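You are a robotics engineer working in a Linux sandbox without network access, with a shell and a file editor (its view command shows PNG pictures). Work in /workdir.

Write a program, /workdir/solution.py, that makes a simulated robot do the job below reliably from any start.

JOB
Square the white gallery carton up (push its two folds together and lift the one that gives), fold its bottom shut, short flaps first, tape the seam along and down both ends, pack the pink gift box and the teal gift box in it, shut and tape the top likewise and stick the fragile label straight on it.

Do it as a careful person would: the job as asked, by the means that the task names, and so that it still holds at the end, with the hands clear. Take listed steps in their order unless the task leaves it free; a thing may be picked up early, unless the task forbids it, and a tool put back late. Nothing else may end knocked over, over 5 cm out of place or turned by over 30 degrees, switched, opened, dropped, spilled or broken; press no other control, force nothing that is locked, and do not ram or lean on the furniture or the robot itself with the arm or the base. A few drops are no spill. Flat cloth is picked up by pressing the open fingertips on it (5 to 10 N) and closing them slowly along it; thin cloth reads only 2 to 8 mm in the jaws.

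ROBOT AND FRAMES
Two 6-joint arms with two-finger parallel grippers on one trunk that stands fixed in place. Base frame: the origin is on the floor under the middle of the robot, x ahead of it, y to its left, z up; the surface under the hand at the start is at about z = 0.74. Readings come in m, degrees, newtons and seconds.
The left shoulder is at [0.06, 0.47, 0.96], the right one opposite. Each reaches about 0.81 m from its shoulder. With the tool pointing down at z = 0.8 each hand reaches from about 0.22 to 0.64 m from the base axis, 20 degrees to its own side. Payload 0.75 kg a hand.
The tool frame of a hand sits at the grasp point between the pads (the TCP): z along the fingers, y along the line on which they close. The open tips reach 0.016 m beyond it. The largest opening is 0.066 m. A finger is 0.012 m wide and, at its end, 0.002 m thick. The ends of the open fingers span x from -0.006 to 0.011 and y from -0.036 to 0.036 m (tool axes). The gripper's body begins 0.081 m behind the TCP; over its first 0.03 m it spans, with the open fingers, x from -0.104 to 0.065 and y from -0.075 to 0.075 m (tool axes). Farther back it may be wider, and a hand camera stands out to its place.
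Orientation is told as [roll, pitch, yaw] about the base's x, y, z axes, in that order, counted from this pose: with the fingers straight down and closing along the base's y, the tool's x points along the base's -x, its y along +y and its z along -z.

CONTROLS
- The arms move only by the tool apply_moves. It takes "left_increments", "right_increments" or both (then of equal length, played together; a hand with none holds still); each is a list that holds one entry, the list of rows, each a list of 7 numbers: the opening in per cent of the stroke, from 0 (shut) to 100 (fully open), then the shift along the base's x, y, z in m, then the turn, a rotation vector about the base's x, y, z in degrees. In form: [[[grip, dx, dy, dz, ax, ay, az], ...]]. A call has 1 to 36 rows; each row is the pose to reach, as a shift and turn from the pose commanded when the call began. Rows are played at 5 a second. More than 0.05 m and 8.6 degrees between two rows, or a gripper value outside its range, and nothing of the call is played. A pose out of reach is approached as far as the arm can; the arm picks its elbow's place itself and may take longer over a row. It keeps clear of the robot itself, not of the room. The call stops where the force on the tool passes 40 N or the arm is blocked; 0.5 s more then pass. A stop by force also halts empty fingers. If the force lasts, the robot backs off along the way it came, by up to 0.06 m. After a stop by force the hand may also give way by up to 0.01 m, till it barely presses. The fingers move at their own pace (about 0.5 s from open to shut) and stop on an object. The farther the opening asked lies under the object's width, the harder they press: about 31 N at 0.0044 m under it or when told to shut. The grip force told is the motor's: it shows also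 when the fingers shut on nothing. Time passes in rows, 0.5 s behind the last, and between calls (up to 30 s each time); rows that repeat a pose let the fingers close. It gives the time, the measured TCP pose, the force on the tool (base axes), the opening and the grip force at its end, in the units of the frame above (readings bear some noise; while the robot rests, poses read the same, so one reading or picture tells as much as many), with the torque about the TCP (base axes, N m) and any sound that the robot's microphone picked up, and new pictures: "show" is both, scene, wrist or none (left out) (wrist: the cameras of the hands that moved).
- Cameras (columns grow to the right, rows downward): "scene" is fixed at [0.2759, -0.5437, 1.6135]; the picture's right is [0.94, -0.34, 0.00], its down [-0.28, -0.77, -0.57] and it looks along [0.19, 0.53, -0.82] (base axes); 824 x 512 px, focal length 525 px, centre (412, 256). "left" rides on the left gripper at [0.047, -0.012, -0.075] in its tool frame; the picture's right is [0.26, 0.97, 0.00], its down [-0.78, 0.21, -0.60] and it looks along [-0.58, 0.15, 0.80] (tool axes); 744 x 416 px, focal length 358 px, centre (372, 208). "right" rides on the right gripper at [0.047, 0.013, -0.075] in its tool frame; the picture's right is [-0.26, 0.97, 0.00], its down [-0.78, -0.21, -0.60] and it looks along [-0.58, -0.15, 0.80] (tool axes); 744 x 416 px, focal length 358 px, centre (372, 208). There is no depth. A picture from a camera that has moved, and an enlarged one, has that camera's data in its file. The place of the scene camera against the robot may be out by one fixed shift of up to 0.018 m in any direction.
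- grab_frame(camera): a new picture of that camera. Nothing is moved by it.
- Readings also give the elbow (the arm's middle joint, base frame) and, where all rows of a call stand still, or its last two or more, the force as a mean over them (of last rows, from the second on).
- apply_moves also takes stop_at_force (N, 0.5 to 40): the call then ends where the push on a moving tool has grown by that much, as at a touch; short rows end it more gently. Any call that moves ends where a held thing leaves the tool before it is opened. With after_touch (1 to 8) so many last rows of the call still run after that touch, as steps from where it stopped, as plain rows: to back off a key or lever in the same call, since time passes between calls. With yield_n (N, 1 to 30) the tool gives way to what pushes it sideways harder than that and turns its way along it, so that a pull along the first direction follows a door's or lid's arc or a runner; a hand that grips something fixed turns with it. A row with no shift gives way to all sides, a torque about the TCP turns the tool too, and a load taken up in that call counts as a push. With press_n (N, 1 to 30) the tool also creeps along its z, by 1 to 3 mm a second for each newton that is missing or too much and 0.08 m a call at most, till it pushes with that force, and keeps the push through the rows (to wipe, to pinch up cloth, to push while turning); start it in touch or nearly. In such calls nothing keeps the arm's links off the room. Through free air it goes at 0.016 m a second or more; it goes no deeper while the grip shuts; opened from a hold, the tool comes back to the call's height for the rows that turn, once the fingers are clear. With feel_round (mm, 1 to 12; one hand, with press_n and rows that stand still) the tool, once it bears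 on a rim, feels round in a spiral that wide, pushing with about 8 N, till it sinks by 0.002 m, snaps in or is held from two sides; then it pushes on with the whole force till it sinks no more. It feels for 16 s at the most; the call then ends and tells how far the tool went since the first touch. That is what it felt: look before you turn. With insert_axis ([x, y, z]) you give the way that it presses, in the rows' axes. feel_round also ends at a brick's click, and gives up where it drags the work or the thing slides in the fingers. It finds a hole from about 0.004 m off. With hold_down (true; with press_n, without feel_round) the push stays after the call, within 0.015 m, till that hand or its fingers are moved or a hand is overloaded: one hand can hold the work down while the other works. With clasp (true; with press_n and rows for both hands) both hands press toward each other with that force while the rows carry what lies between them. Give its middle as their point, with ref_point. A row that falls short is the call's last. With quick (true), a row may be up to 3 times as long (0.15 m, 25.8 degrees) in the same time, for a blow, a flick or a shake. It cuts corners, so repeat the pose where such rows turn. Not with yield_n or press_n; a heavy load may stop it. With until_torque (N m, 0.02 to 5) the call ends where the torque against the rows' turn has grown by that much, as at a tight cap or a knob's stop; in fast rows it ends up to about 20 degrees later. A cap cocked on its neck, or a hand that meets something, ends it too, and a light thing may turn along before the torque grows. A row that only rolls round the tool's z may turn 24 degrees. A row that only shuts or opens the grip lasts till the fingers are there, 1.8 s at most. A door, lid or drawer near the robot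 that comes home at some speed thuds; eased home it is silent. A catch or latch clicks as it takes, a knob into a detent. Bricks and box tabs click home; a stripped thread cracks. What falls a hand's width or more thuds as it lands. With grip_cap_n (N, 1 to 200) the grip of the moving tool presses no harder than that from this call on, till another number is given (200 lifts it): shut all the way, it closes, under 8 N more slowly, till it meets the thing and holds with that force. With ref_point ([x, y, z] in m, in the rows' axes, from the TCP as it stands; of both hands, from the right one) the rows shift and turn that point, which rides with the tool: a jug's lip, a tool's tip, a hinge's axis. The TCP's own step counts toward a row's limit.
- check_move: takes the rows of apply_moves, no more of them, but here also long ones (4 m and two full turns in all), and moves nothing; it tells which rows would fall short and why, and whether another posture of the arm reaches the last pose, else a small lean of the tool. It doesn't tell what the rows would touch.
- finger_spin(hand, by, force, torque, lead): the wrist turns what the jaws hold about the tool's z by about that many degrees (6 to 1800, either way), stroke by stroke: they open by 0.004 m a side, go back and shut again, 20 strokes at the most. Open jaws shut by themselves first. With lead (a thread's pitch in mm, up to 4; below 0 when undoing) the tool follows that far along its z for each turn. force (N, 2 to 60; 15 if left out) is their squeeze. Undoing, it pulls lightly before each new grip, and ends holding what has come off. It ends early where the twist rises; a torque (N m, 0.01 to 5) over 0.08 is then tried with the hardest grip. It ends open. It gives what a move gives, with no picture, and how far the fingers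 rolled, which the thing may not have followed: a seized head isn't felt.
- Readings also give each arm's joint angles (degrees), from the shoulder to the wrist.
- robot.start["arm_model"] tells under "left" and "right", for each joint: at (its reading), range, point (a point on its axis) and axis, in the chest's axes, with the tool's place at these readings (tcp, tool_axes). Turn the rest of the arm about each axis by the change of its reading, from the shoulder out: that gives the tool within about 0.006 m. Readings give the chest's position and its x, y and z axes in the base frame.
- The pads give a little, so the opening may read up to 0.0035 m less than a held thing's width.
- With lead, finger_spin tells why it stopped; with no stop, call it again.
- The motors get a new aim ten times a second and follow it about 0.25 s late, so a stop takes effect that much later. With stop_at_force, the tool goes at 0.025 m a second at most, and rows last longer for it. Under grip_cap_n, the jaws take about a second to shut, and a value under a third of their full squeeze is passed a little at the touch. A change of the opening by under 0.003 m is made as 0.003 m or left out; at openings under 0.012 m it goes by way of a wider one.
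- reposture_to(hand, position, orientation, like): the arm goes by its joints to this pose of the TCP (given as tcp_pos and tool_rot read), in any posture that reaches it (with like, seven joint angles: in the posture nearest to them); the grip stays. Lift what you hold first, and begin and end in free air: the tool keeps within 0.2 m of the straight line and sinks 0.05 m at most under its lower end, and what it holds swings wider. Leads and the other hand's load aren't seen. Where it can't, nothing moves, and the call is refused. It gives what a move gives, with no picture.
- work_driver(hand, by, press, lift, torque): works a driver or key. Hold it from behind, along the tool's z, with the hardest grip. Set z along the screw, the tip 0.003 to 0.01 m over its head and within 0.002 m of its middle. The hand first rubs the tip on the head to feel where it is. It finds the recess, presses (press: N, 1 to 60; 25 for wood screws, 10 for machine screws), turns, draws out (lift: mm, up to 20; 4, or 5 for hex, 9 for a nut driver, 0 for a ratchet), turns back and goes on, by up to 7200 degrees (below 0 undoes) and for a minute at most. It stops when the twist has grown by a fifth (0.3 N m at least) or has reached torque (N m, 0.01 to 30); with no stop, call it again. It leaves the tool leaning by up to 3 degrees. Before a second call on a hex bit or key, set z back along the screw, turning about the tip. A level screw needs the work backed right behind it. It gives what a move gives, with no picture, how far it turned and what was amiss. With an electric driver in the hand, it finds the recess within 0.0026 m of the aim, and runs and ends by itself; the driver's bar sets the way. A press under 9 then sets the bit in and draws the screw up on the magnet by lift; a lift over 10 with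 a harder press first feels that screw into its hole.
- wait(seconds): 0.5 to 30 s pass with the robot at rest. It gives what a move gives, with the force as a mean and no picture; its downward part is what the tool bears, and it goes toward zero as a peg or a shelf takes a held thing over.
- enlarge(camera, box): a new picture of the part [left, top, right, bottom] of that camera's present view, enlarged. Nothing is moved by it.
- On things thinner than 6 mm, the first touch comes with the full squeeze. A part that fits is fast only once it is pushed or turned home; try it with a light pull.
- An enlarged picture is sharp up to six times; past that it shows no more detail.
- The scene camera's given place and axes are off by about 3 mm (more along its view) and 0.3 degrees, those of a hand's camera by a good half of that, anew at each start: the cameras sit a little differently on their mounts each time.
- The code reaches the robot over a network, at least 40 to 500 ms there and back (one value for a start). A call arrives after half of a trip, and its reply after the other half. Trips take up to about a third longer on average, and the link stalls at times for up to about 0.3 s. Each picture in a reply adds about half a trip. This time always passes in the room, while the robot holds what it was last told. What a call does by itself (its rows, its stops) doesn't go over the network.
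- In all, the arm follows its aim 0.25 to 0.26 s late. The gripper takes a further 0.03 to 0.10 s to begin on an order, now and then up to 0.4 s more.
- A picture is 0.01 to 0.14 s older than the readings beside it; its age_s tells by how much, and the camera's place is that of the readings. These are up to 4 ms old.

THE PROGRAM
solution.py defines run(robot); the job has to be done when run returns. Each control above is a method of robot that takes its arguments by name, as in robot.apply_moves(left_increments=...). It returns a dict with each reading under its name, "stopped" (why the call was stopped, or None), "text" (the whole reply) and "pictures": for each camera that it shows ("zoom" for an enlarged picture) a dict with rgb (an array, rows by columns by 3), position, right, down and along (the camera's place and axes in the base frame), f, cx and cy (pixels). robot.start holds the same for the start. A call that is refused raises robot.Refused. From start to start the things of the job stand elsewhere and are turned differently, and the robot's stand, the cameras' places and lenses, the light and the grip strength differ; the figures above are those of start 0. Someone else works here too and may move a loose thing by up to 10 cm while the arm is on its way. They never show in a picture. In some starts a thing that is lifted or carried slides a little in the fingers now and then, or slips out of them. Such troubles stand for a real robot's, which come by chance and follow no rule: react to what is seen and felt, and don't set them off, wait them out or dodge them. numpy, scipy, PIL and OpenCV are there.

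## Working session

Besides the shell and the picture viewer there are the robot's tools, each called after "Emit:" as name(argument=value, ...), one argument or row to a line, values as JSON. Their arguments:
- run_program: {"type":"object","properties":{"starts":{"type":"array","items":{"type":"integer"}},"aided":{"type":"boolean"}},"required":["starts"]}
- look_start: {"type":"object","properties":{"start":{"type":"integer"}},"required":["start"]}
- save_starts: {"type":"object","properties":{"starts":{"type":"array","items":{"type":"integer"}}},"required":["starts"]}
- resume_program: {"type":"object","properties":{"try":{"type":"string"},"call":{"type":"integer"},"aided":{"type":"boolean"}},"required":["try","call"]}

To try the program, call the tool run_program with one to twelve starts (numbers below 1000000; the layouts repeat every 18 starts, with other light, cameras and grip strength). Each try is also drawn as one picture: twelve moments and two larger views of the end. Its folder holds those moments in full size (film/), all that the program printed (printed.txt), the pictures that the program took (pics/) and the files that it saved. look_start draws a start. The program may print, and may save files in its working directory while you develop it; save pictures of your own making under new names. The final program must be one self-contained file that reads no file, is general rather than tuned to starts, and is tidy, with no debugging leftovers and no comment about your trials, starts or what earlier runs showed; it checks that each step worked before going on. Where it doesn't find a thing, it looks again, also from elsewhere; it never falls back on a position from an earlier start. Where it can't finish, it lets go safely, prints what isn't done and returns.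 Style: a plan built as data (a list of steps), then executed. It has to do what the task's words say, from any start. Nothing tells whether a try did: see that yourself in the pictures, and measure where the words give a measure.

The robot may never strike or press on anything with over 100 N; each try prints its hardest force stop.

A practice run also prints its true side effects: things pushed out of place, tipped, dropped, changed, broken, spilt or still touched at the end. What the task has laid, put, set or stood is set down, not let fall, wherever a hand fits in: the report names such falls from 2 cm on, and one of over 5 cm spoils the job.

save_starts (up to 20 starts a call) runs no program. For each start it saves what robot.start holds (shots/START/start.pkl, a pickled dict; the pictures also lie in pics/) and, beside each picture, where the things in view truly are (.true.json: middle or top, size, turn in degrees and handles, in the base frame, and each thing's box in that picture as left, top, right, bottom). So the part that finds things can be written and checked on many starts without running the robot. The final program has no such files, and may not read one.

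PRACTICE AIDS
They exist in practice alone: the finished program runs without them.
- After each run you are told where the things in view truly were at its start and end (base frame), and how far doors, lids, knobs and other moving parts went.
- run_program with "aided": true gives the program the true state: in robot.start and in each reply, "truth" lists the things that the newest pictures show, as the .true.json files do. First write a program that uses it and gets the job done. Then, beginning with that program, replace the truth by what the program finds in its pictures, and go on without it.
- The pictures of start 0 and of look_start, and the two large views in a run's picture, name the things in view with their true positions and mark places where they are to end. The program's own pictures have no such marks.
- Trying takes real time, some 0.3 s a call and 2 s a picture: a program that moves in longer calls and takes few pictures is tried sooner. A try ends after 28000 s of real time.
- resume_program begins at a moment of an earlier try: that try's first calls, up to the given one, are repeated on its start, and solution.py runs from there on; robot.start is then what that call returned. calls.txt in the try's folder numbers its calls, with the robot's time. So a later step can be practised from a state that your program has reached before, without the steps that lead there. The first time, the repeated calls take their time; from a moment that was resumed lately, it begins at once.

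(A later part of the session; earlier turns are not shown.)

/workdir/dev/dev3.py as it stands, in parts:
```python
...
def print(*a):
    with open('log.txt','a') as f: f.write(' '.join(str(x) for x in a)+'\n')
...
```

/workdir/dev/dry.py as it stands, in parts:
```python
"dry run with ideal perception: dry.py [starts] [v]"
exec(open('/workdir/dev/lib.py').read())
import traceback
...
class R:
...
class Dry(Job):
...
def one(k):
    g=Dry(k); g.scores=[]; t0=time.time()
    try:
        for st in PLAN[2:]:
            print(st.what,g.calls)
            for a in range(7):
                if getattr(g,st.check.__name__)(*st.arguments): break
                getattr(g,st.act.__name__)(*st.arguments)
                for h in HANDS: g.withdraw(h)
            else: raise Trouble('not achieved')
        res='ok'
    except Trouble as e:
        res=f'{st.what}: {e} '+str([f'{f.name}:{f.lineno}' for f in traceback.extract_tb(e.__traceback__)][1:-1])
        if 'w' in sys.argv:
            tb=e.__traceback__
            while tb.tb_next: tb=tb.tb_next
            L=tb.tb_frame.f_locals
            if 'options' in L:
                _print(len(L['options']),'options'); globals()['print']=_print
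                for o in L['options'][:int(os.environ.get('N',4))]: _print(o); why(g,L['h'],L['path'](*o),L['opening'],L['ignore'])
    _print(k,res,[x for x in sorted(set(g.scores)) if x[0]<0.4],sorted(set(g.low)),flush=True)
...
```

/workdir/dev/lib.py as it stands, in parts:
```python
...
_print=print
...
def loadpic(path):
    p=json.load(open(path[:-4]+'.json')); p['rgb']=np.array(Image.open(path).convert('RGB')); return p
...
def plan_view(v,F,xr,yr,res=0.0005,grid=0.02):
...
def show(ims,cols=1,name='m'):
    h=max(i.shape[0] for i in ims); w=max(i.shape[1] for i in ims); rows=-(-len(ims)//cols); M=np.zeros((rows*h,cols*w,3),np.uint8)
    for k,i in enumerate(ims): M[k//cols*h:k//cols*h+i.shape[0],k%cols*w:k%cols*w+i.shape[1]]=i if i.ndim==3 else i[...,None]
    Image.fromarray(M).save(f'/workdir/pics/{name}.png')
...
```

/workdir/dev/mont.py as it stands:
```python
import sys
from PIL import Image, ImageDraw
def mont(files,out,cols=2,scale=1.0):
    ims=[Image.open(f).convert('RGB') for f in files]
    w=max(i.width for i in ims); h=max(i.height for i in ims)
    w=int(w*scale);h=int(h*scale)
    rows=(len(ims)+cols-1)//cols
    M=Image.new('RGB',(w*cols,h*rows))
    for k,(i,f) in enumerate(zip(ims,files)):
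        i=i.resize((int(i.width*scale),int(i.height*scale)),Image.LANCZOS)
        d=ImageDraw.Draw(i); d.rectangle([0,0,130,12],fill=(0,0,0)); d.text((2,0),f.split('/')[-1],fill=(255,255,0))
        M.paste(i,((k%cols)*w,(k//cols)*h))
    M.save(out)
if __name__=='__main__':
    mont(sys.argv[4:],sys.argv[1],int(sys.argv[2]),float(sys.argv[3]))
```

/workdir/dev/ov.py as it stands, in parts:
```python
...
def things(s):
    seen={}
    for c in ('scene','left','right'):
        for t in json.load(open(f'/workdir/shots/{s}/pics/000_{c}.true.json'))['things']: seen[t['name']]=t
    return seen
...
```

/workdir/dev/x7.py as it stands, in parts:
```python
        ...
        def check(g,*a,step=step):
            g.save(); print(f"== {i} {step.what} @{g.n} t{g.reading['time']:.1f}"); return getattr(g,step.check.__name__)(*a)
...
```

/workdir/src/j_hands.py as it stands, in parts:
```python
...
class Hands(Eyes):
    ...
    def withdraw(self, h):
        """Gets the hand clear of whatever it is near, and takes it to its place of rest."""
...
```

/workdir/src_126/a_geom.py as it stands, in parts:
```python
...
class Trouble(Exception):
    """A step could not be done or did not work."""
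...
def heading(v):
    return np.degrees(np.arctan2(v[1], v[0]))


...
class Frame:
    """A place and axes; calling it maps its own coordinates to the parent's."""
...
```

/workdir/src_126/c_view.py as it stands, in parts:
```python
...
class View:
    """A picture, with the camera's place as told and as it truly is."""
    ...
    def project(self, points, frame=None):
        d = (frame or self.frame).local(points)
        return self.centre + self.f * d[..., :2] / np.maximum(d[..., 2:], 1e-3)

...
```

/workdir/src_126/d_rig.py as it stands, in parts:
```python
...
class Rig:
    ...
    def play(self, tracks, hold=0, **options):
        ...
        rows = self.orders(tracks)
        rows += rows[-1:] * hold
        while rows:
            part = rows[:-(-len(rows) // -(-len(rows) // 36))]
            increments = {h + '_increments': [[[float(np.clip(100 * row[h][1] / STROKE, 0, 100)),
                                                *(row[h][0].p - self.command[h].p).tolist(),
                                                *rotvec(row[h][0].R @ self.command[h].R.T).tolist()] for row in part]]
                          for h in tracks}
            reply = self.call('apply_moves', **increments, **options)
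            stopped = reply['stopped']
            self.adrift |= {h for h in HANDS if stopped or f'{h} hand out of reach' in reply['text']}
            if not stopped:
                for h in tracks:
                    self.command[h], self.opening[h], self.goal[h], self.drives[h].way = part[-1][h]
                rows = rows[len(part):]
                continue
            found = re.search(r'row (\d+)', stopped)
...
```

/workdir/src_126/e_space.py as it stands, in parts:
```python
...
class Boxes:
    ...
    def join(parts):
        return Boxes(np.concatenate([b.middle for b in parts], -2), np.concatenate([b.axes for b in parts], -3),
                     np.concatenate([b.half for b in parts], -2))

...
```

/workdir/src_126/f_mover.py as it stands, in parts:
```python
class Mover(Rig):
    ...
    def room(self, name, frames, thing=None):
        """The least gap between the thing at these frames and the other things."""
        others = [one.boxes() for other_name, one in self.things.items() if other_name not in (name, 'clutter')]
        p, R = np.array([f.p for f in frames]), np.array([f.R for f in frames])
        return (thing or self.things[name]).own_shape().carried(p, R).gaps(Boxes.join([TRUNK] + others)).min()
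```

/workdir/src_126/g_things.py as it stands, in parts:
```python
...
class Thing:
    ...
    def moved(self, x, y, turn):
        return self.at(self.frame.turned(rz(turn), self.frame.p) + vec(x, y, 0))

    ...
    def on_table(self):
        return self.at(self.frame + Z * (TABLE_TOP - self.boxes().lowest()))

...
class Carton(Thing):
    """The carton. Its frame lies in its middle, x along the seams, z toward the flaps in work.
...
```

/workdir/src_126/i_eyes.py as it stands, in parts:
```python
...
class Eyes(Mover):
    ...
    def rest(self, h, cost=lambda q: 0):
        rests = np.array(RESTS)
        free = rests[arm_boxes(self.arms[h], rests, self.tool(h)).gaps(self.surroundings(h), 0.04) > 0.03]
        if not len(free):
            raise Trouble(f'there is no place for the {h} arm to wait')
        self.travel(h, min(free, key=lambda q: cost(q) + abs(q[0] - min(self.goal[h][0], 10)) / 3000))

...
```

View /tmp/a.png

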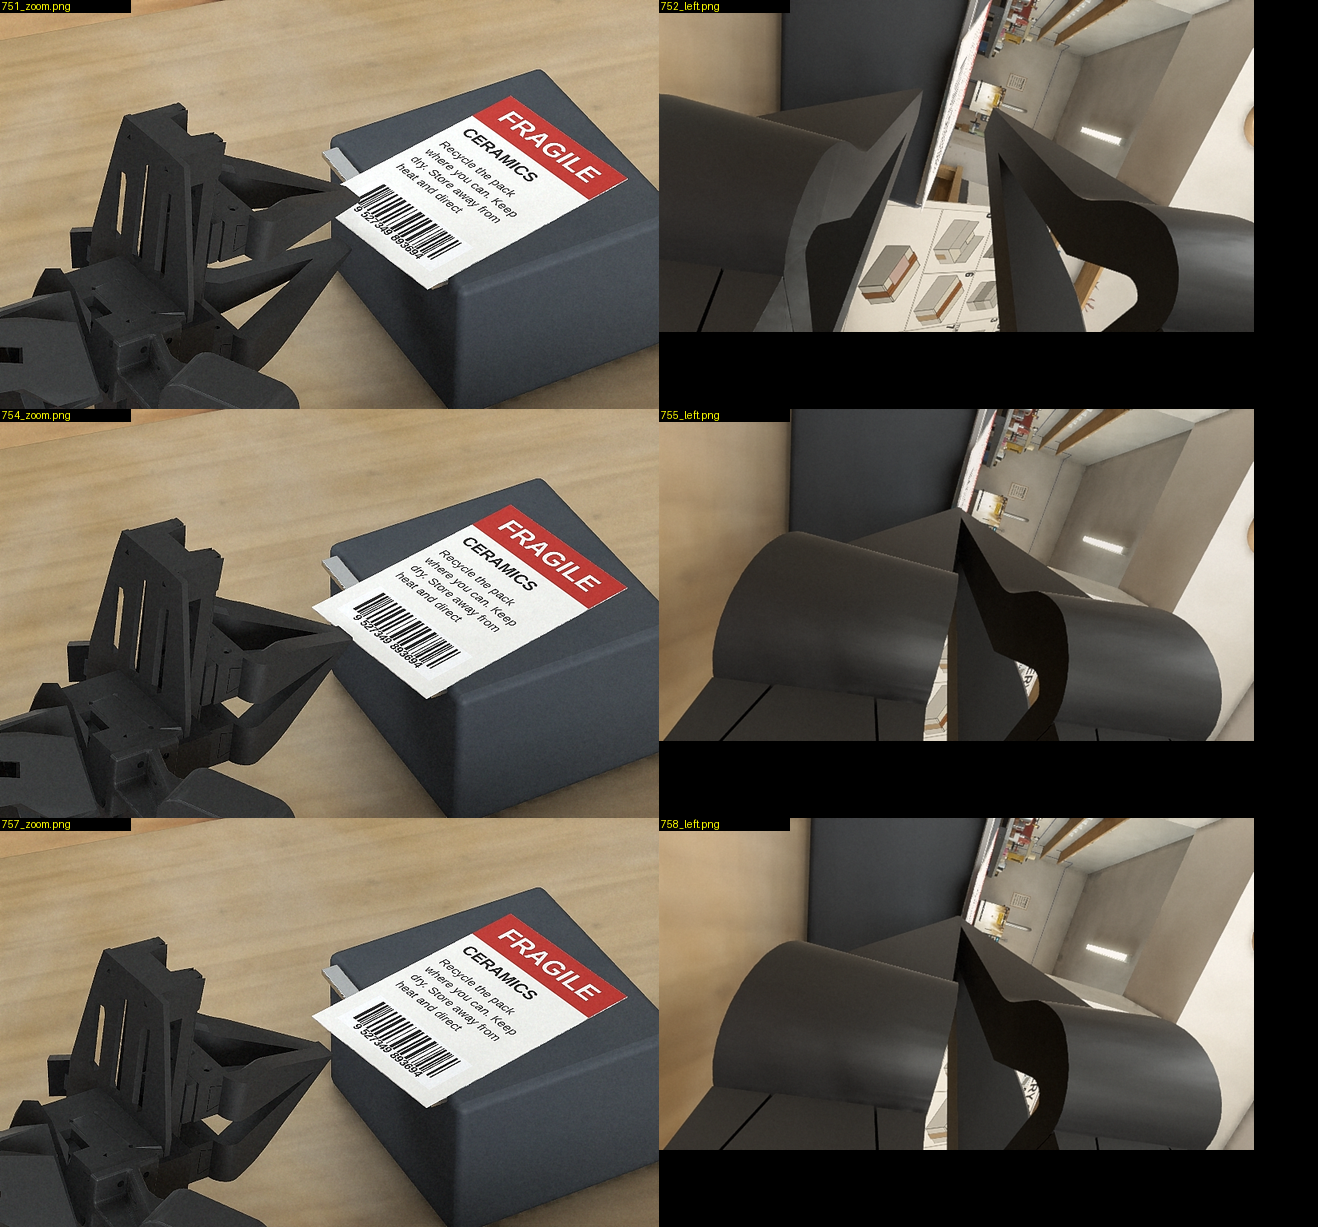

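```bash
cd /workdir && cat > /tmp/l.py <<'E'
exec(open('/workdir/dev/lib.py').read())
ims=[];names=[]
for f in sorted(glob.glob('runs/126_start113/pics/*_zoom.png')+glob.glob('runs/126_start113/pics/*_scene.png')):
    p=loadpic(f); v=View(p)
    P=vec(0.53,0.16,0.815)
    u=v.project(P[None])[0]
    if not(20<u[0]<800 and 10<u[1]<500): continue
    im=plan_view(v,Frame(P),(-0.09,0.09),(-0.08,0.08),0.001,0)
    cv2.putText(im,f.split('/')[-1][:3],(2,14),0,0.5,(255,255,0)); ims.append(im)
print(len(ims)); show(ims[:40],8,'m')
E
python3 /tmp/l.py
```

```text
30
```

View /workdir/pics/m.png

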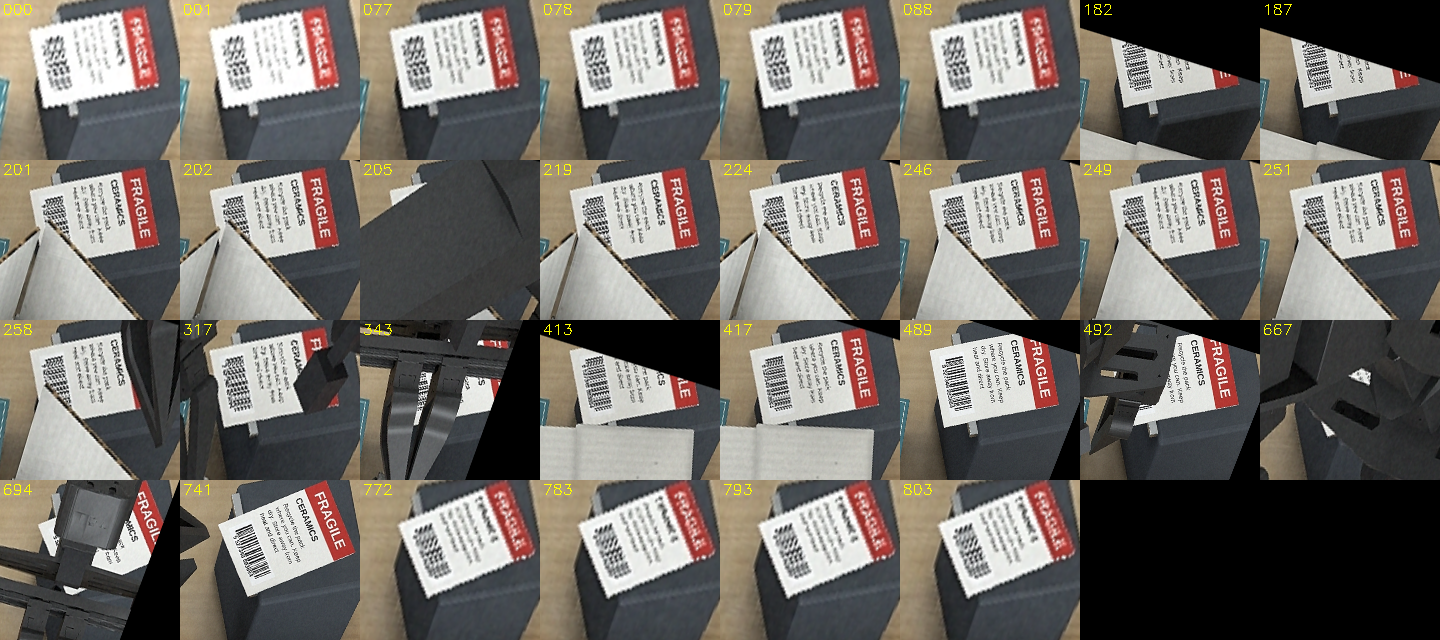

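```bash
cd /workdir/runs/126_start113/pics && ls *.png | awk -F_ '$1>=489 && $1<560' | tr '\n' ' '; python3 ../../../dev/mont.py /tmp/a.png 3 0.62 $(ls *.png | awk -F_ '$1>=489 && $1<560' | head -9); cd /workdir; cat src/e_space.py | head -120; sed -n 1,110p src/g_things.py
```

```text
489_zoom.png 492_zoom.png 493_left.png 507_zoom.png 508_zoom.png 511_zoom.png 512_right.png 524_zoom.png 525_right.png 526_zoom.png 537_zoom.png 540_right.png 543_zoom.png 548_zoom.png 549_right.png # -------------------------------------------------------------- free space


class Boxes:
    """Oriented boxes: middles, axes and half sizes, with any leading dimensions."""

    def __init__(self, middle, axes, half):
        self.middle, self.axes, self.half = middle, axes, np.broadcast_to(half, middle.shape)

    @staticmethod
    def spanning(*spans):
        """Boxes along the axes, each given as (x0, x1, y0, y1, z0, z1)."""
        s = np.array(spans, float).reshape(-1, 3, 2)
        return Boxes(s.mean(2), np.tile(np.eye(3), (len(s), 1, 1)), np.abs(s[..., 1] - s[..., 0]) / 2)

    @staticmethod
    def join(parts):
        return Boxes(np.concatenate([b.middle for b in parts], -2), np.concatenate([b.axes for b in parts], -3),
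                     np.concatenate([b.half for b in parts], -2))

    def carried(self, p, R):
        """The boxes, moved by one pose or by many."""
        return Boxes(p[..., None, :] + self.middle @ np.swapaxes(R, -1, -2), R[..., None, :, :] @ self.axes, self.half)

    def at(self, frame):
        return self.carried(frame.p, frame.R)

    def grown(self, margin):
        return Boxes(self.middle, self.axes, self.half + margin)

    def lowest(self):
        return (self.middle[:, 2] - (np.abs(self.axes[:, 2]) * self.half).sum(1)).min()

    def faces(self, most):
        """Points just inside the faces of a few of the boxes."""
        some = slice(None, None, len(self.middle) // most + 1)
        reach = np.swapaxes(self.axes[some] * np.maximum(self.half[some, None] - 0.003, 0), 1, 2)
        return (self.middle[some, None] + np.concatenate([reach, -reach], 1)).reshape(-1, 3)

    def edges(self, spacing):
        """Points along all but the shortest edges, and the edges' directions."""
        points, ways = [], []
        for middle, axes, half in zip(self.middle, self.axes, self.half):
            for axis in np.nonzero(half > 0.004)[0]:
                n = int(np.ceil(2 * half[axis] / spacing - 0.01))
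                signs = np.stack(np.meshgrid((2 * np.arange(n) + 1) / n - 1, (-1, 1), (-1, 1)), -1).reshape(-1, 3)
                points.append(middle + (np.roll(signs, axis, 1) * half) @ axes.T)
                ways.append(np.tile(axes[:, axis], (4 * n, 1)))
        return np.concatenate(points), np.concatenate(ways)

    def entries(self, eye, points):
        """For each box, line from the eye to a point, and axis: how far along the line
        it comes between the box's faces; infinite where it misses the box."""
        start = np.einsum('kj,kji->ki', eye - self.middle, self.axes)[:, None]
        way = (points - eye) @ self.axes + 1e-12
        a, b = (-self.half[:, None] - start) / way, (self.half[:, None] - start) / way
        near, far = np.minimum(a, b), np.maximum(a, b).min(-1, keepdims=True)
        return np.where((near.max(-1, keepdims=True) < far) & (far > 0), near, np.inf)

    def hide(self, eye, points, beyond=1.0):
        """Whether the line from the eye to each point, lengthened beyond times, meets a box."""
        return (self.entries(eye, points).max(-1) < beyond).any(0)

    def gaps(self, other, most=0.05):
        """For each of many poses of these boxes, their least separation from the others, capped."""
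        shape = self.middle.shape[:1] + other.middle.shape[-2:]
        middle, half = np.broadcast_to(other.middle, shape), np.broadcast_to(other.half, shape)
        axes = np.broadcast_to(other.axes, shape + (3,))
        offset = np.einsum('nakj,nkji->naki', self.middle[:, :, None] - middle[:, None], axes)
        rough = np.linalg.norm(np.maximum(np.abs(offset) - half[:, None], 0), axis=-1)
        n, a, k = np.nonzero(rough - np.linalg.norm(self.half, axis=-1)[..., None] < most)
        t, ha, hb = offset[n, a, k], self.half[n, a], half[n, k]
        edges = np.swapaxes(self.axes[n, a], -1, -2) @ axes[n, k]
        crossed = np.cross(edges[:, :, None], np.eye(3)).reshape(-1, 9, 3)
        length = np.linalg.norm(crossed, axis=-1, keepdims=True)
        normals = np.concatenate([edges, np.broadcast_to(np.eye(3), edges.shape),
                                  np.where(length > 1e-3, crossed / np.maximum(length, 1e-3), X)], 1)
        apart = (np.abs(normals @ t[..., None]) - np.abs(normals) @ hb[..., None]
                 - np.abs(normals @ np.swapaxes(edges, -1, -2)) @ ha[..., None]).max((1, 2))
        gaps = np.full(shape[0], float(most))
        np.minimum.at(gaps, n, apart)
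        return gaps


HAND_BODY = Boxes.spanning((-0.030, 0.032, -0.076, 0.076, -0.104, -0.079),    # rail
                           (-0.114, 0.014, -0.025, 0.025, -0.143, -0.101),    # motor and depth camera
                           (0.030, 0.068, -0.033, 0.033, -0.098, -0.076),     # small camera
                           (-0.035, 0.035, -0.035, 0.035, -0.235, -0.140))    # wrist
FINGER_SLICES = ((-0.004, 0.014, 0.008, 0.000, 0.017), (-0.009, 0.019, 0.015, -0.020, 0.000),
                 (-0.015, 0.026, 0.025, -0.045, -0.020), (-0.027, 0.032, 0.028, -0.079, -0.045))
TABLE_TOP = 0.74
TABLE = Boxes.spanning((0.17, 1.3, -1, 1, 0.6, TABLE_TOP))
TRUNK = Boxes.spanning((-0.3, 0.17, -0.62, 0.62, 0.5, 0.833))


def finger_boxes(opening, skip=0):
    """The fingers in tool axes, without their first skip slices."""
    return Boxes.spanning(*[(x0, x1, side * opening / 2, side * (opening / 2 + thick), z0, z1)
                            for x0, x1, thick, z0, z1 in FINGER_SLICES[skip:] for side in (1, -1)])


def hand_boxes(opening, skip=0):
    return Boxes.join([HAND_BODY, finger_boxes(opening, skip)])


def link_boxes(a, b, radius):
    along = unit(b - a)
    across = unit(np.cross(Z + 0.01 * X, along))
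    half = np.linalg.norm(b - a, axis=-1, keepdims=True) / 2 * X + radius * vec(0.7, 1, 1)
    axes = np.stack([along, across, np.cross(along, across)], -1)
    return Boxes(((a + b) / 2)[..., None, :], axes[..., None, :, :], half[..., None, :])


def arm_boxes(arm, q, tool):
    """The arm at these joint readings, with the boxes that ride on its tool."""
    elbow, wrist, p, R = arm.chain(q + arm.errors[:6])
    shift = arm.errors[6:9] / 1000
    return Boxes.join([tool.carried(p + shift, R), link_boxes(elbow + shift, wrist + shift, 0.038),
                       link_boxes(arm.shoulder + 0 * elbow, elbow, 0.04)])

# ------------------------------------------------------------------ things

LENGTH, WIDTH = 0.2, 0.14    # the carton, between its creases
FLAP, CARD, INSET = 0.07, 0.0035, 0.003
SHORT, LONG, SIDES = (0, 180), (90, 270), (0, 90, 180, 270)
CREASE = {0: 0.047, 90: 0.051, 180: 0.047, 270: 0.051}    # from the middle of each wall
GIFTS = 'pink gift box', 'teal gift box'
GIFT = vec(0.125, 0.056, 0.034)
GIFT_SHAPE, GIFT_LID, GIFT_BASE = (Boxes.spanning((-GIFT[0] / 2, GIFT[0] / 2, -GIFT[1] / 2, GIFT[1] / 2, *span))
                                   for span in ((0, GIFT[2]), (0.014, GIFT[2]), (0, 0.014)))
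# The label: x toward its red band. Its feeder has the same frame.
LABEL_END = 0.057
LABEL_SHAPE = Boxes.spanning((-LABEL_END, LABEL_END, -0.038, 0.038, -0.0005, 0))
LABEL_WHITE = Boxes.spanning((-LABEL_END, 0.0365, -0.038, 0.038, -0.0005, 0))
LABEL_BAND = Boxes.spanning((0.0365, LABEL_END, -0.038, 0.038, -0.0005, 0))
FEEDER_TOP = 0.075
FEEDER_SHAPE = Boxes.join([Boxes.spanning((-0.022, 0.085, -0.058, 0.058, -FEEDER_TOP, -0.002)), LABEL_WHITE])
BOARD_SHAPE = Boxes.spanning(*[(0.03 * k, 0.3, -1, 1, 0.09 * k, 0.09 * k + 0.09) for k in range(3)])
CLUTTER_SHAPE = Boxes.spanning((0.2, 1, -1, 1, 0, 0.11))    # where things may stand that are not yet found
# The tape gun, lying on its side: x toward the nose, z along the rollers.
GUN_ROLL, ROLL_RADIUS, HUB_RADIUS, TAPE_HALF = vec(0.036, 0.0105, 0), 0.054, 0.037, 0.024
GUN_ROLLER, ROLLER_RADIUS = vec(0.143, -0.051, 0), 0.012
GUN_HANDLE = Boxes.spanning((-0.15, -0.023, -0.0275, -0.007, -0.016, 0.013))
GUN_SHAPE = Boxes.join([GUN_HANDLE, Boxes.spanning(
    (-0.016, 0.092, -0.03, 0.047, -0.029, 0.029), (0, 0.076, -0.046, 0.063, -0.029, 0.029),
    (0.09, 0.134, -0.055, 0, -0.029, 0.026), (0.131, 0.155, -0.0635, -0.0395, -0.029, 0.026))])


class Thing:
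    """A rigid thing: its frame, its shape in that frame, its colour, and the parts with and without this colour."""
    spread = 0.01, 0.01, 4    # how far a fit may take the parameters of varied()
    period = 360              # turned by so much, its forms look the same

    def __init__(self, frame, shape, colour=None, coloured=None, plain=None):
        self.frame, self.shape, self.colour = frame, shape, colour
        self.parts = [coloured or shape] + ([plain] if plain else [])

    def boxes(self):
        return self.shape.at(self.frame)

    def body(self):
        return Boxes.join(self.parts).at(self.frame)

    def coloured_toward(self, eye, points):
        """Whether the eye, looking toward each point, sees the thing's colour."""
        coloured, *plain = (part.at(self.frame).entries(eye, points).max(-1).min(0) for part in self.parts)
        return coloured < (plain[0] if plain else np.inf)

    def edges(self):
        return self.body().edges(0.005)

    def at(self, frame):
        thing = copy.copy(self)
        thing.frame = frame
        return thing

    def moved(self, x, y, turn):
        return self.at(self.frame.turned(rz(turn), self.frame.p) + vec(x, y, 0))

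    def varied(self, parameters):
        return self.moved(*parameters)

    def forms(self):
        """How the thing may look if it is not quite as expected."""
        return [self]

    def on_table(self):
        return self.at(self.frame + Z * (TABLE_TOP - self.boxes().lowest()))

    def own_shape(self):
        return self.boxes().at(self.frame.inverse())


class Gift(Thing):
    """A gift box; it is known by the colour of its lid."""
    period = 180

    def __init__(self, frame, colour):
        super().__init__(frame, GIFT_SHAPE, colour, GIFT_LID, GIFT_BASE)

    def forms(self):
        """Dropped, it may come to lie on any face."""
        ups = sorted([*self.frame.R.T, *-self.frame.R.T], key=lambda up: -up[2])
        return [self.at(self.frame.righted(up)).on_table() for up in ups]

    def middle(self):
        return self.frame(0, 0, GIFT[2] / 2)

    def is_upright(self):
        return self.frame.R[2, 2] > 0.7


def disc(middle, radius, half):
    """A cylinder along z, made of boxes."""
    turns = rz(np.arange(0, 180, 15))
    return Boxes(np.tile(middle, (len(turns), 1)), turns, vec(radius, 0.1316 * radius, half))


def ring(middle, radius, step):
    """Points round a circle about z, and its directions there."""
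    turns = rz(np.arange(0, 360, step))
    return middle + radius * turns[..., 0], turns[..., 1]


def strip(a, b, width, z0, z1):
    """A box on the left of the line from a to b, between two heights."""
    a, b = vec(*a, 0), vec(*b, 0)
    return Boxes.spanning((0, np.linalg.norm(b - a), 0, width, z0, z1)).at(Frame(a, rz(heading(b - a))))
```

View /tmp/a.png

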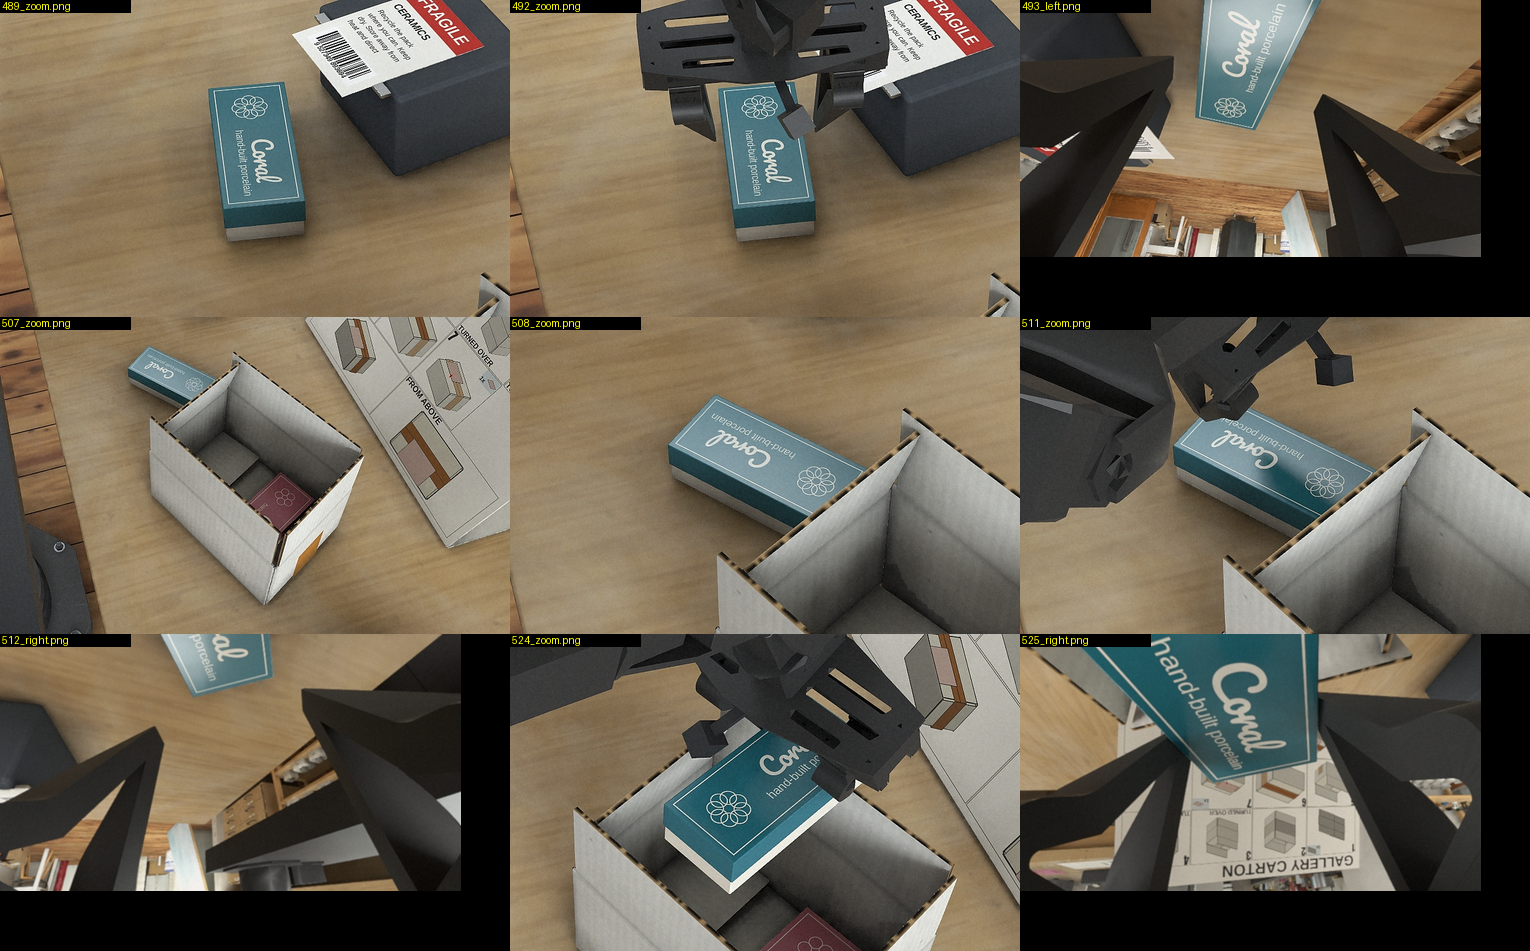

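```bash
cd /workdir && cat dev/mc.py; python3 - <<'E'
import pickle
L=pickle.load(open('dev/layouts.pkl','rb'))
for k in range(18):
    T=L[k]; print(k,*[f"{n[:4]} {T[n]['centre'][0]:.3f} {T[n]['centre'][1]:.3f} {T[n]['yaw']:.0f} |" for n in ('pink gift box','teal gift box','fragile label')])
E
cat runs/126_start115/printed.txt | cut -c1-150 | uniq -c; sed -n 120,200p src/e_space.py
```

```text
"dry runs on random layouts: mc.py first last [v] [w]"
import sys
_args=[int(x) for x in sys.argv[1:] if x.isdigit()]
src=open('/workdir/dev/dry.py').read(); exec(src[:src.index("if __name__")])
_Dry=Dry
def layout(k):
    r=np.random.default_rng(k); U=r.uniform
    c=np.array([*[(.47,-.12),(.52,-.17),(.52,-.12),(.42,-.02),(.42,-.07),(.42,-.12),(.47,-.02),(.47,-.07),(.42,-.17),(.47,-.17),(.52,-.07)][r.integers(11)],.742])
    c[:2]+=U(-.01,.008),U(-.006,.006)
    def t(x,y,z,yaw): return dict(centre=np.array([c[0]+U(*x)/1000,c[1]+U(*y)/1000,z]),yaw=U(*yaw))
    while 1:
        T={'carton':dict(centre=c,yaw=-90+U(-1,1)),'pink gift box':t((-120,-80),(235,290),.757,(-110,-70)),'teal gift box':t((-15,30),(240,292),.757,(-120,-72)),
           'fragile label':t((100,135),(258,295),.815,(-100,-70)),'red tape gun':t((20,45),(-435,-385),.769,(-22,12))}
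        B=[GIFT_SHAPE.at(Frame([*T[n]['centre'][:2],.74],rz(T[n]['yaw']))) for n in GIFTS]+[FEEDER_SHAPE.at(Frame(T['fragile label']['centre'],rz(T['fragile label']['yaw']+90)))]
        if min(a.carried(np.zeros((1,3)),np.eye(3)[None]).gaps(b)[0] for a,b in itertools.combinations(B,2))>0.012: return T
class Dry(_Dry):
    def __init__(s,k):
        LAY[0]=layout(k); super().__init__(0); s.r=np.random.default_rng(k+1000)
        if V:
            for n,t in LAY[0].items(): _print(n,mm(t['centre']),round(t['yaw']))
    def jolt(s,d,a,bias=(0,0,0)): s.things['carton']=s.things['carton'].moved(*(np.array(bias)+s.r.uniform(-1,1,3)*(d,d,a)))
    def carry(s,p): super().carry(p); s.jolt(0.005,2)
    def fold_long_flaps(s): super().fold_long_flaps(); s.jolt(0.004,2.5,(0.005,0.005,-0.5))
    def tip_over(s): super().tip_over(); s.jolt(0.015,8)
    def push_wall(s): super().push_wall(); s.jolt(0.005,3)
    def lay_label(s):
        c=s.things['carton']
        if s.r.uniform()<0.3: s.things['carton']=Carton(c.frame,c.skew,c.flaps,(c.front+180)%360)
        super().lay_label()
if __name__=='__main__':
    import multiprocessing as mp
    if len(_args)==1: one(_args[0])
    else:
        with mp.Pool(2) as p: p.map(one,range(*_args),1)
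0 pink 0.365 0.158 -86 | teal 0.498 0.142 -96 | frag 0.591 0.168 -96 |
1 pink 0.409 0.090 -75 | teal 0.528 0.114 -74 | frag 0.648 0.107 -89 |
2 pink 0.408 0.117 -95 | teal 0.548 0.159 -75 | frag 0.647 0.140 -91 |
3 pink 0.307 0.255 -101 | teal 0.438 0.261 -112 | frag 0.540 0.263 -86 |
4 pink 0.304 0.213 -76 | teal 0.417 0.170 -101 | frag 0.531 0.221 -100 |
5 pink 0.330 0.139 -87 | teal 0.414 0.127 -99 | frag 0.522 0.158 -79 |
6 pink 0.379 0.220 -93 | teal 0.473 0.229 -105 | frag 0.585 0.260 -93 |
7 pink 0.302 0.265 -81 | teal 0.408 0.231 -88 | frag 0.542 0.253 -86 |
8 pink 0.304 0.223 -79 | teal 0.434 0.270 -120 | frag 0.548 0.262 -82 |
9 pink 0.380 0.121 -83 | teal 0.477 0.134 -87 | frag 0.584 0.148 -88 |
10 pink 0.384 0.211 -86 | teal 0.470 0.209 -83 | frag 0.586 0.203 -84 |
11 pink 0.307 0.181 -75 | teal 0.414 0.178 -98 | frag 0.548 0.209 -85 |
12 pink 0.384 0.135 -81 | teal 0.475 0.170 -82 | frag 0.595 0.151 -95 |
13 pink 0.321 0.111 -72 | teal 0.420 0.093 -92 | frag 0.524 0.097 -70 |
14 pink 0.420 0.136 -100 | teal 0.527 0.148 -85 | frag 0.638 0.158 -85 |
15 pink 0.311 0.145 -89 | teal 0.435 0.158 -94 | frag 0.536 0.142 -86 |
16 pink 0.306 0.225 -108 | teal 0.430 0.257 -107 | frag 0.550 0.254 -86 |
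17 pink 0.330 0.168 -72 | teal 0.423 0.190 -93 | frag 0.554 0.190 -90 |
     12 pack the pink gift box: the left hand has no posture for drawing a box
      1 Not done: pack the pink gift box; pack the teal gift box; stand the carton with its top up; fold the short flaps of the top; fold the long flaps of th


def find_route(start, goal, gaps, margin=0.015):
    """Corners of a way in joint space along which gaps(q) stays over the margin,
    or over as much of it as the two ends have themselves."""
    ends = gaps(np.array([start, goal]))
    if ends[1] < -0.002:
        raise Trouble('there is no room for the hand')
    weight = vec(1, 1, 0.7, 0.4, 0.5, 0.3)

    def free(a, b):
        q = a + (b - a) * np.linspace(0, 1, 2 + int(np.abs((b - a) * weight).max() / 1.0))[:, None]
        need = np.minimum(*(gap - 0.001 + 0.0008 * np.abs((q - end) * weight).max(1)
                            for gap, end in zip(ends, (start, goal))))
        return (gaps(q) >= np.minimum(need, margin)).all()

    if free(start, goal):
        return [goal]
    random = np.random.default_rng(0)
    trees = [[start], [-1]], [[goal], [-1]]
    low = np.maximum(np.minimum(start, goal) - vec(35, 45, 35, 50, 45, 60), JOINT_LOW)
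    high = np.minimum(np.maximum(start, goal) + vec(35, 15, 35, 50, 45, 60), JOINT_HIGH)
    for i in range(4000):
        (nodes, parents), (others, _) = trees[i % 2], trees[1 - i % 2]
        sample = random.uniform(low, high)
        near = int(np.argmin(np.linalg.norm((np.array(nodes) - sample) * weight, axis=1)))
        reach = random.choice([4, 10, 25]) / np.linalg.norm((sample - nodes[near]) * weight)
        new = nodes[near] + (sample - nodes[near]) * min(1, reach)
        if not free(nodes[near], new):
            continue
        nodes.append(new)
        parents.append(near)
        meet = int(np.argmin(np.linalg.norm((np.array(others) - new) * weight, axis=1)))
        if free(new, others[meet]):
            break
    else:
        raise Trouble('no free way was found for the arm')
    halves = []
    for (nodes, parents), k in zip(trees, (len(nodes) - 1, meet)[::1 - 2 * (i % 2)]):
        halves.append([])
        while k >= 0:
            halves[-1].append(nodes[k])
            k = parents[k]
    way = halves[0][::-1] + halves[1]
    for _ in range(60):
        if len(way) < 3:
            break
        a, b = np.sort(random.uniform(0, len(way) - 1, 2))
        qa, qb = (way[int(s)] + (way[int(s) + 1] - way[int(s)]) * (s % 1) for s in (a, b))
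        if int(a) < int(b) and free(qa, qb):
            way = way[:int(a) + 1] + [qa, qb] + way[int(b) + 1:]
    corners, k = [], 0
    while k < len(way) - 1:
        k = next(j for j in range(len(way) - 1, k, -1) if j == k + 1 or free(way[k], way[j]))
        corners.append(way[k])
    return corners
```

```bash
cd /workdir && cat > dev/t4.py <<'E'
"packing only, perturbed layouts: t4.py first last [far]"
src=open('/workdir/dev/dry.py').read(); exec(src[:src.index("if __name__")])
import multiprocessing as mp
def setup(k):
    g=Dry(k%18); g.scores=[]; r=np.random.default_rng(k); g.note=''
    g.things['carton']=Carton(FILLING_PLACE,0,{(s,e):90 if e<0 else 0 for s in SIDES for e in(1,-1)},90).on_table()
    g.things['gun']=g.things['gun'].at(g.things['gun'].frame+Y*min(0,GUN_PARKED-g.things['gun'].frame.p[1]))
    g.end='top'
    d=r.uniform(-.008,.008,2)
    for n in GIFTS+('feeder',): g.things[n]=g.things[n].moved(*(d+r.uniform(-.003,.003,2)),r.uniform(-2,2))
    if 'far' in sys.argv:
        n=GIFTS[k//18%2]
        for _ in range(200):
            a=r.uniform(0,360); b=g.things[n].moved(*(r.uniform(.03,.1)*(rz(a)@X)[:2]),r.uniform(-25,25))
            if g.room(n,[b.frame])>0.004 and b.frame.p[0]>0.285: g.things[n]=b; break
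    for h in HANDS: g.rest(h)
    g.note=' '.join(f"{mm(g.things[n].frame.p[:2])}{heading(g.things[n].frame.R[:,0]):.0f}" for n in GIFTS)
    return g
def one(k):
    g=setup(k); res='ok'; t0=time.time()
    try:
        for st in [s for s in PLAN if s.what.startswith('pack')]:
            for a in range(st.attempts):
                if getattr(g,st.check.__name__)(*st.arguments): break
                getattr(g,st.act.__name__)(*st.arguments)
                for h in HANDS: g.withdraw(h)
            else: raise Trouble('not achieved')
    except Trouble as e: res=f'FAIL {st.what}: {e}'
    if res!='ok' or 'all' in sys.argv or min(s for s,n in g.scores if n[:3]!='pac')<0.3 or g.low:
        _print(k,k%18,g.note,res,' '.join(f'{n[:3]}{s}' for s,n in g.scores if n[:3]!='pac'),sorted(set(g.low)) or '',f'{time.time()-t0:.0f}s',flush=True)
if __name__=='__main__':
    a=[int(x) for x in sys.argv[1:] if x.isdigit()]
    if len(a)==1: one(a[0])
    else:
        with mp.Pool(2) as p: p.map(one,range(*a),1)
E
time python3 dev/t4.py 0 36 all
```

```text
1 1 [407 100]-76 [528 123]-74 ok rel0.95 rel0.93  2s
0 0 [364 151]-85 [503 139]-95 ok rel0.95 rel0.3  2s
2 2 [406 111]-95 [546 154]-77 ok rel0.93 rel0.91  2s
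3 3 [302 251]-103 [431 257]-113 ok rel0.95 rel0.91  2s
4 4 [314 211]-76 [423 172]-102 ok rel0.94 rel0.93  2s
5 5 [335 143]-89 [418 131]-101 ok rel0.94 rel0.88  2s
6 6 [379 217]-91 [474 228]-106 ok rel0.95 rel0.92  2s
7 7 [306 270]-82 [412 234]-87 ok rel0.95 rel0.95  2s
8 8 [300 233]-78 [431 277]-121 ok rel0.94 rel0.92  2s
9 9 [387 119]-82 [485 133]-85 ok rel0.95 rel0.68  2s
10 10 [393 204]-86 [475 205]-82 ok rel0.92 rel0.91  2s
11 11 [302 178]-76 [411 175]-99 ok rel0.95 rel0.93  2s
12 12 [378 140]-82 [469 178]-84 ok rel0.9 rel0.93  2s
13 13 [329 115]-74 [429  99]-94 ok rel0.95 rel0.49  2s
14 14 [427 136]-99 [533 147]-84 ok rel0.93 rel0.9  2s
15 15 [313 147]-89 [436 164]-95 ok rel0.95 rel0.73  2s
16 16 [305 223]-108 [428 258]-106 ok rel0.95 rel0.91  2s
17 17 [336 162]-73 [428 184]-93 ok rel0.96 rel0.92  2s
18 0 [362 159]-84 [497 146]-96 ok rel0.95 rel0.34  2s
19 1 [406  94]-76 [528 122]-74 ok rel0.95 rel0.92  1s
20 2 [402 117]-95 [542 156]-73 ok rel0.93 rel0.93  2s
21 3 [313 254]-100 [445 262]-114 ok rel0.95 rel0.91  2s
22 4 [299 209]-76 [418 167]-100 ok rel0.94 rel0.93  2s
24 6 [377 219]-93 [471 230]-107 ok rel0.94 rel0.92  1s
23 5 [331 139]-86 [419 127]-100 ok rel0.94 rel0.87  2s
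25 7 [295 256]-83 [401 226]-87 ok rel0.94 rel0.95  2s
26 8 [301 220]-78 [434 267]-121 ok rel0.94 rel0.92  2s
27 9 [381 117]-81 [482 128]-88 ok rel0.95 rel0.59  2s
28 10 [391 214]-88 [475 217]-81 ok rel0.92 rel0.91  2s
29 11 [300 180]-76 [404 177]-98 ok rel0.95 rel0.93  2s
30 12 [377 134]-80 [473 168]-84 ok rel0.95 rel0.92  2s
32 14 [414 136]-99 [524 152]-84 ok rel0.94 rel0.9  2s
31 13 [328 104]-71 [424  83]-93 ok rel0.91 rel0.59  2s
33 15 [313 145]-89 [433 161]-94 ok rel0.95 rel0.81  2s
34 16 [297 232]-108 [424 265]-105 ok rel0.95 rel0.91  2s
35 17 [330 170]-74 [417 189]-91 ok rel0.96 rel0.95  2s
real	0m33.866s
user	0m59.577s
sys	0m2.013s
```

```bash
cd /workdir && tail -75 runs/126_start115/calls.txt | tr '\n' ';' | sed 's/ s / /g; s/apply_moves/m/g'; echo; cd runs/126_start115/pics; ls *.png | tail -36 | tr '\n' ' '; python3 ../../../dev/mont.py /tmp/a.png 3 0.62 $(ls *.png | tail -34 | head -9)
```

```text
372 743.4 enlarge;373 749.5 m;374 754.4 m;375 755.2 m;376 755.2 enlarge;377 755.3 grab_frame;378 756.5 m;379 757.2 m;380 758.0 m;381 758.8 m;382 760.8 m;383 762.4 m;384 768.0 m;385 773.5 m;386 774.9 m;387 776.3 m;388 777.8 m;389 782.1 m;390 782.2 enlarge;391 782.6 enlarge;392 785.9 m;393 785.9 enlarge;394 790.8 m;395 790.9 enlarge;396 794.0 m;397 794.1 enlarge;398 799.2 m;399 799.3 enlarge;400 802.5 m;401 802.5 enlarge;402 807.4 m;403 807.4 enlarge;404 810.6 m;405 810.9 enlarge;406 815.9 m;407 815.9 enlarge;408 819.3 m;409 819.4 enlarge;410 824.5 m;411 824.5 enlarge;412 827.7 m;413 827.8 enlarge;414 833.0 m;415 833.0 enlarge;416 836.4 m;417 836.5 enlarge;418 841.6 m;419 841.7 enlarge;420 844.8 m;421 844.9 enlarge;422 850.0 m;423 850.0 enlarge;424 853.2 m;425 853.3 enlarge;426 858.3 m;427 858.3 enlarge;428 861.5 m;429 861.6 enlarge;430 866.8 m;431 866.8 enlarge;432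 870.0 m;433 870.0 enlarge;434 875.1 m;435 875.1 enlarge;436 878.3 m;437 878.4 enlarge;438 883.5 m;439 883.6 enlarge;440 886.9 m;441 886.9 enlarge;442 891.1 m;443 892.1 wait;444 892.1 grab_frame;445 894.0 m;446 896.1 enlarge;
391_zoom.png 398_zoom.png 399_right.png 400_left.png 421_zoom.png 425_zoom.png 426_right.png 440_zoom.png 441_zoom.png 443_zoom.png 445_zoom.png 447_zoom.png 449_zoom.png 451_zoom.png 453_zoom.png 455_zoom.png 458_zoom.png 460_zoom.png 462_zoom.png 464_zoom.png 466_zoom.png 468_zoom.png 470_zoom.png 472_zoom.png 474_zoom.png 476_zoom.png 478_zoom.png 481_zoom.png 483_zoom.png 485_zoom.png 487_zoom.png 489_zoom.png 491_zoom.png 493_zoom.png 496_left.png 498_zoom.png 
```

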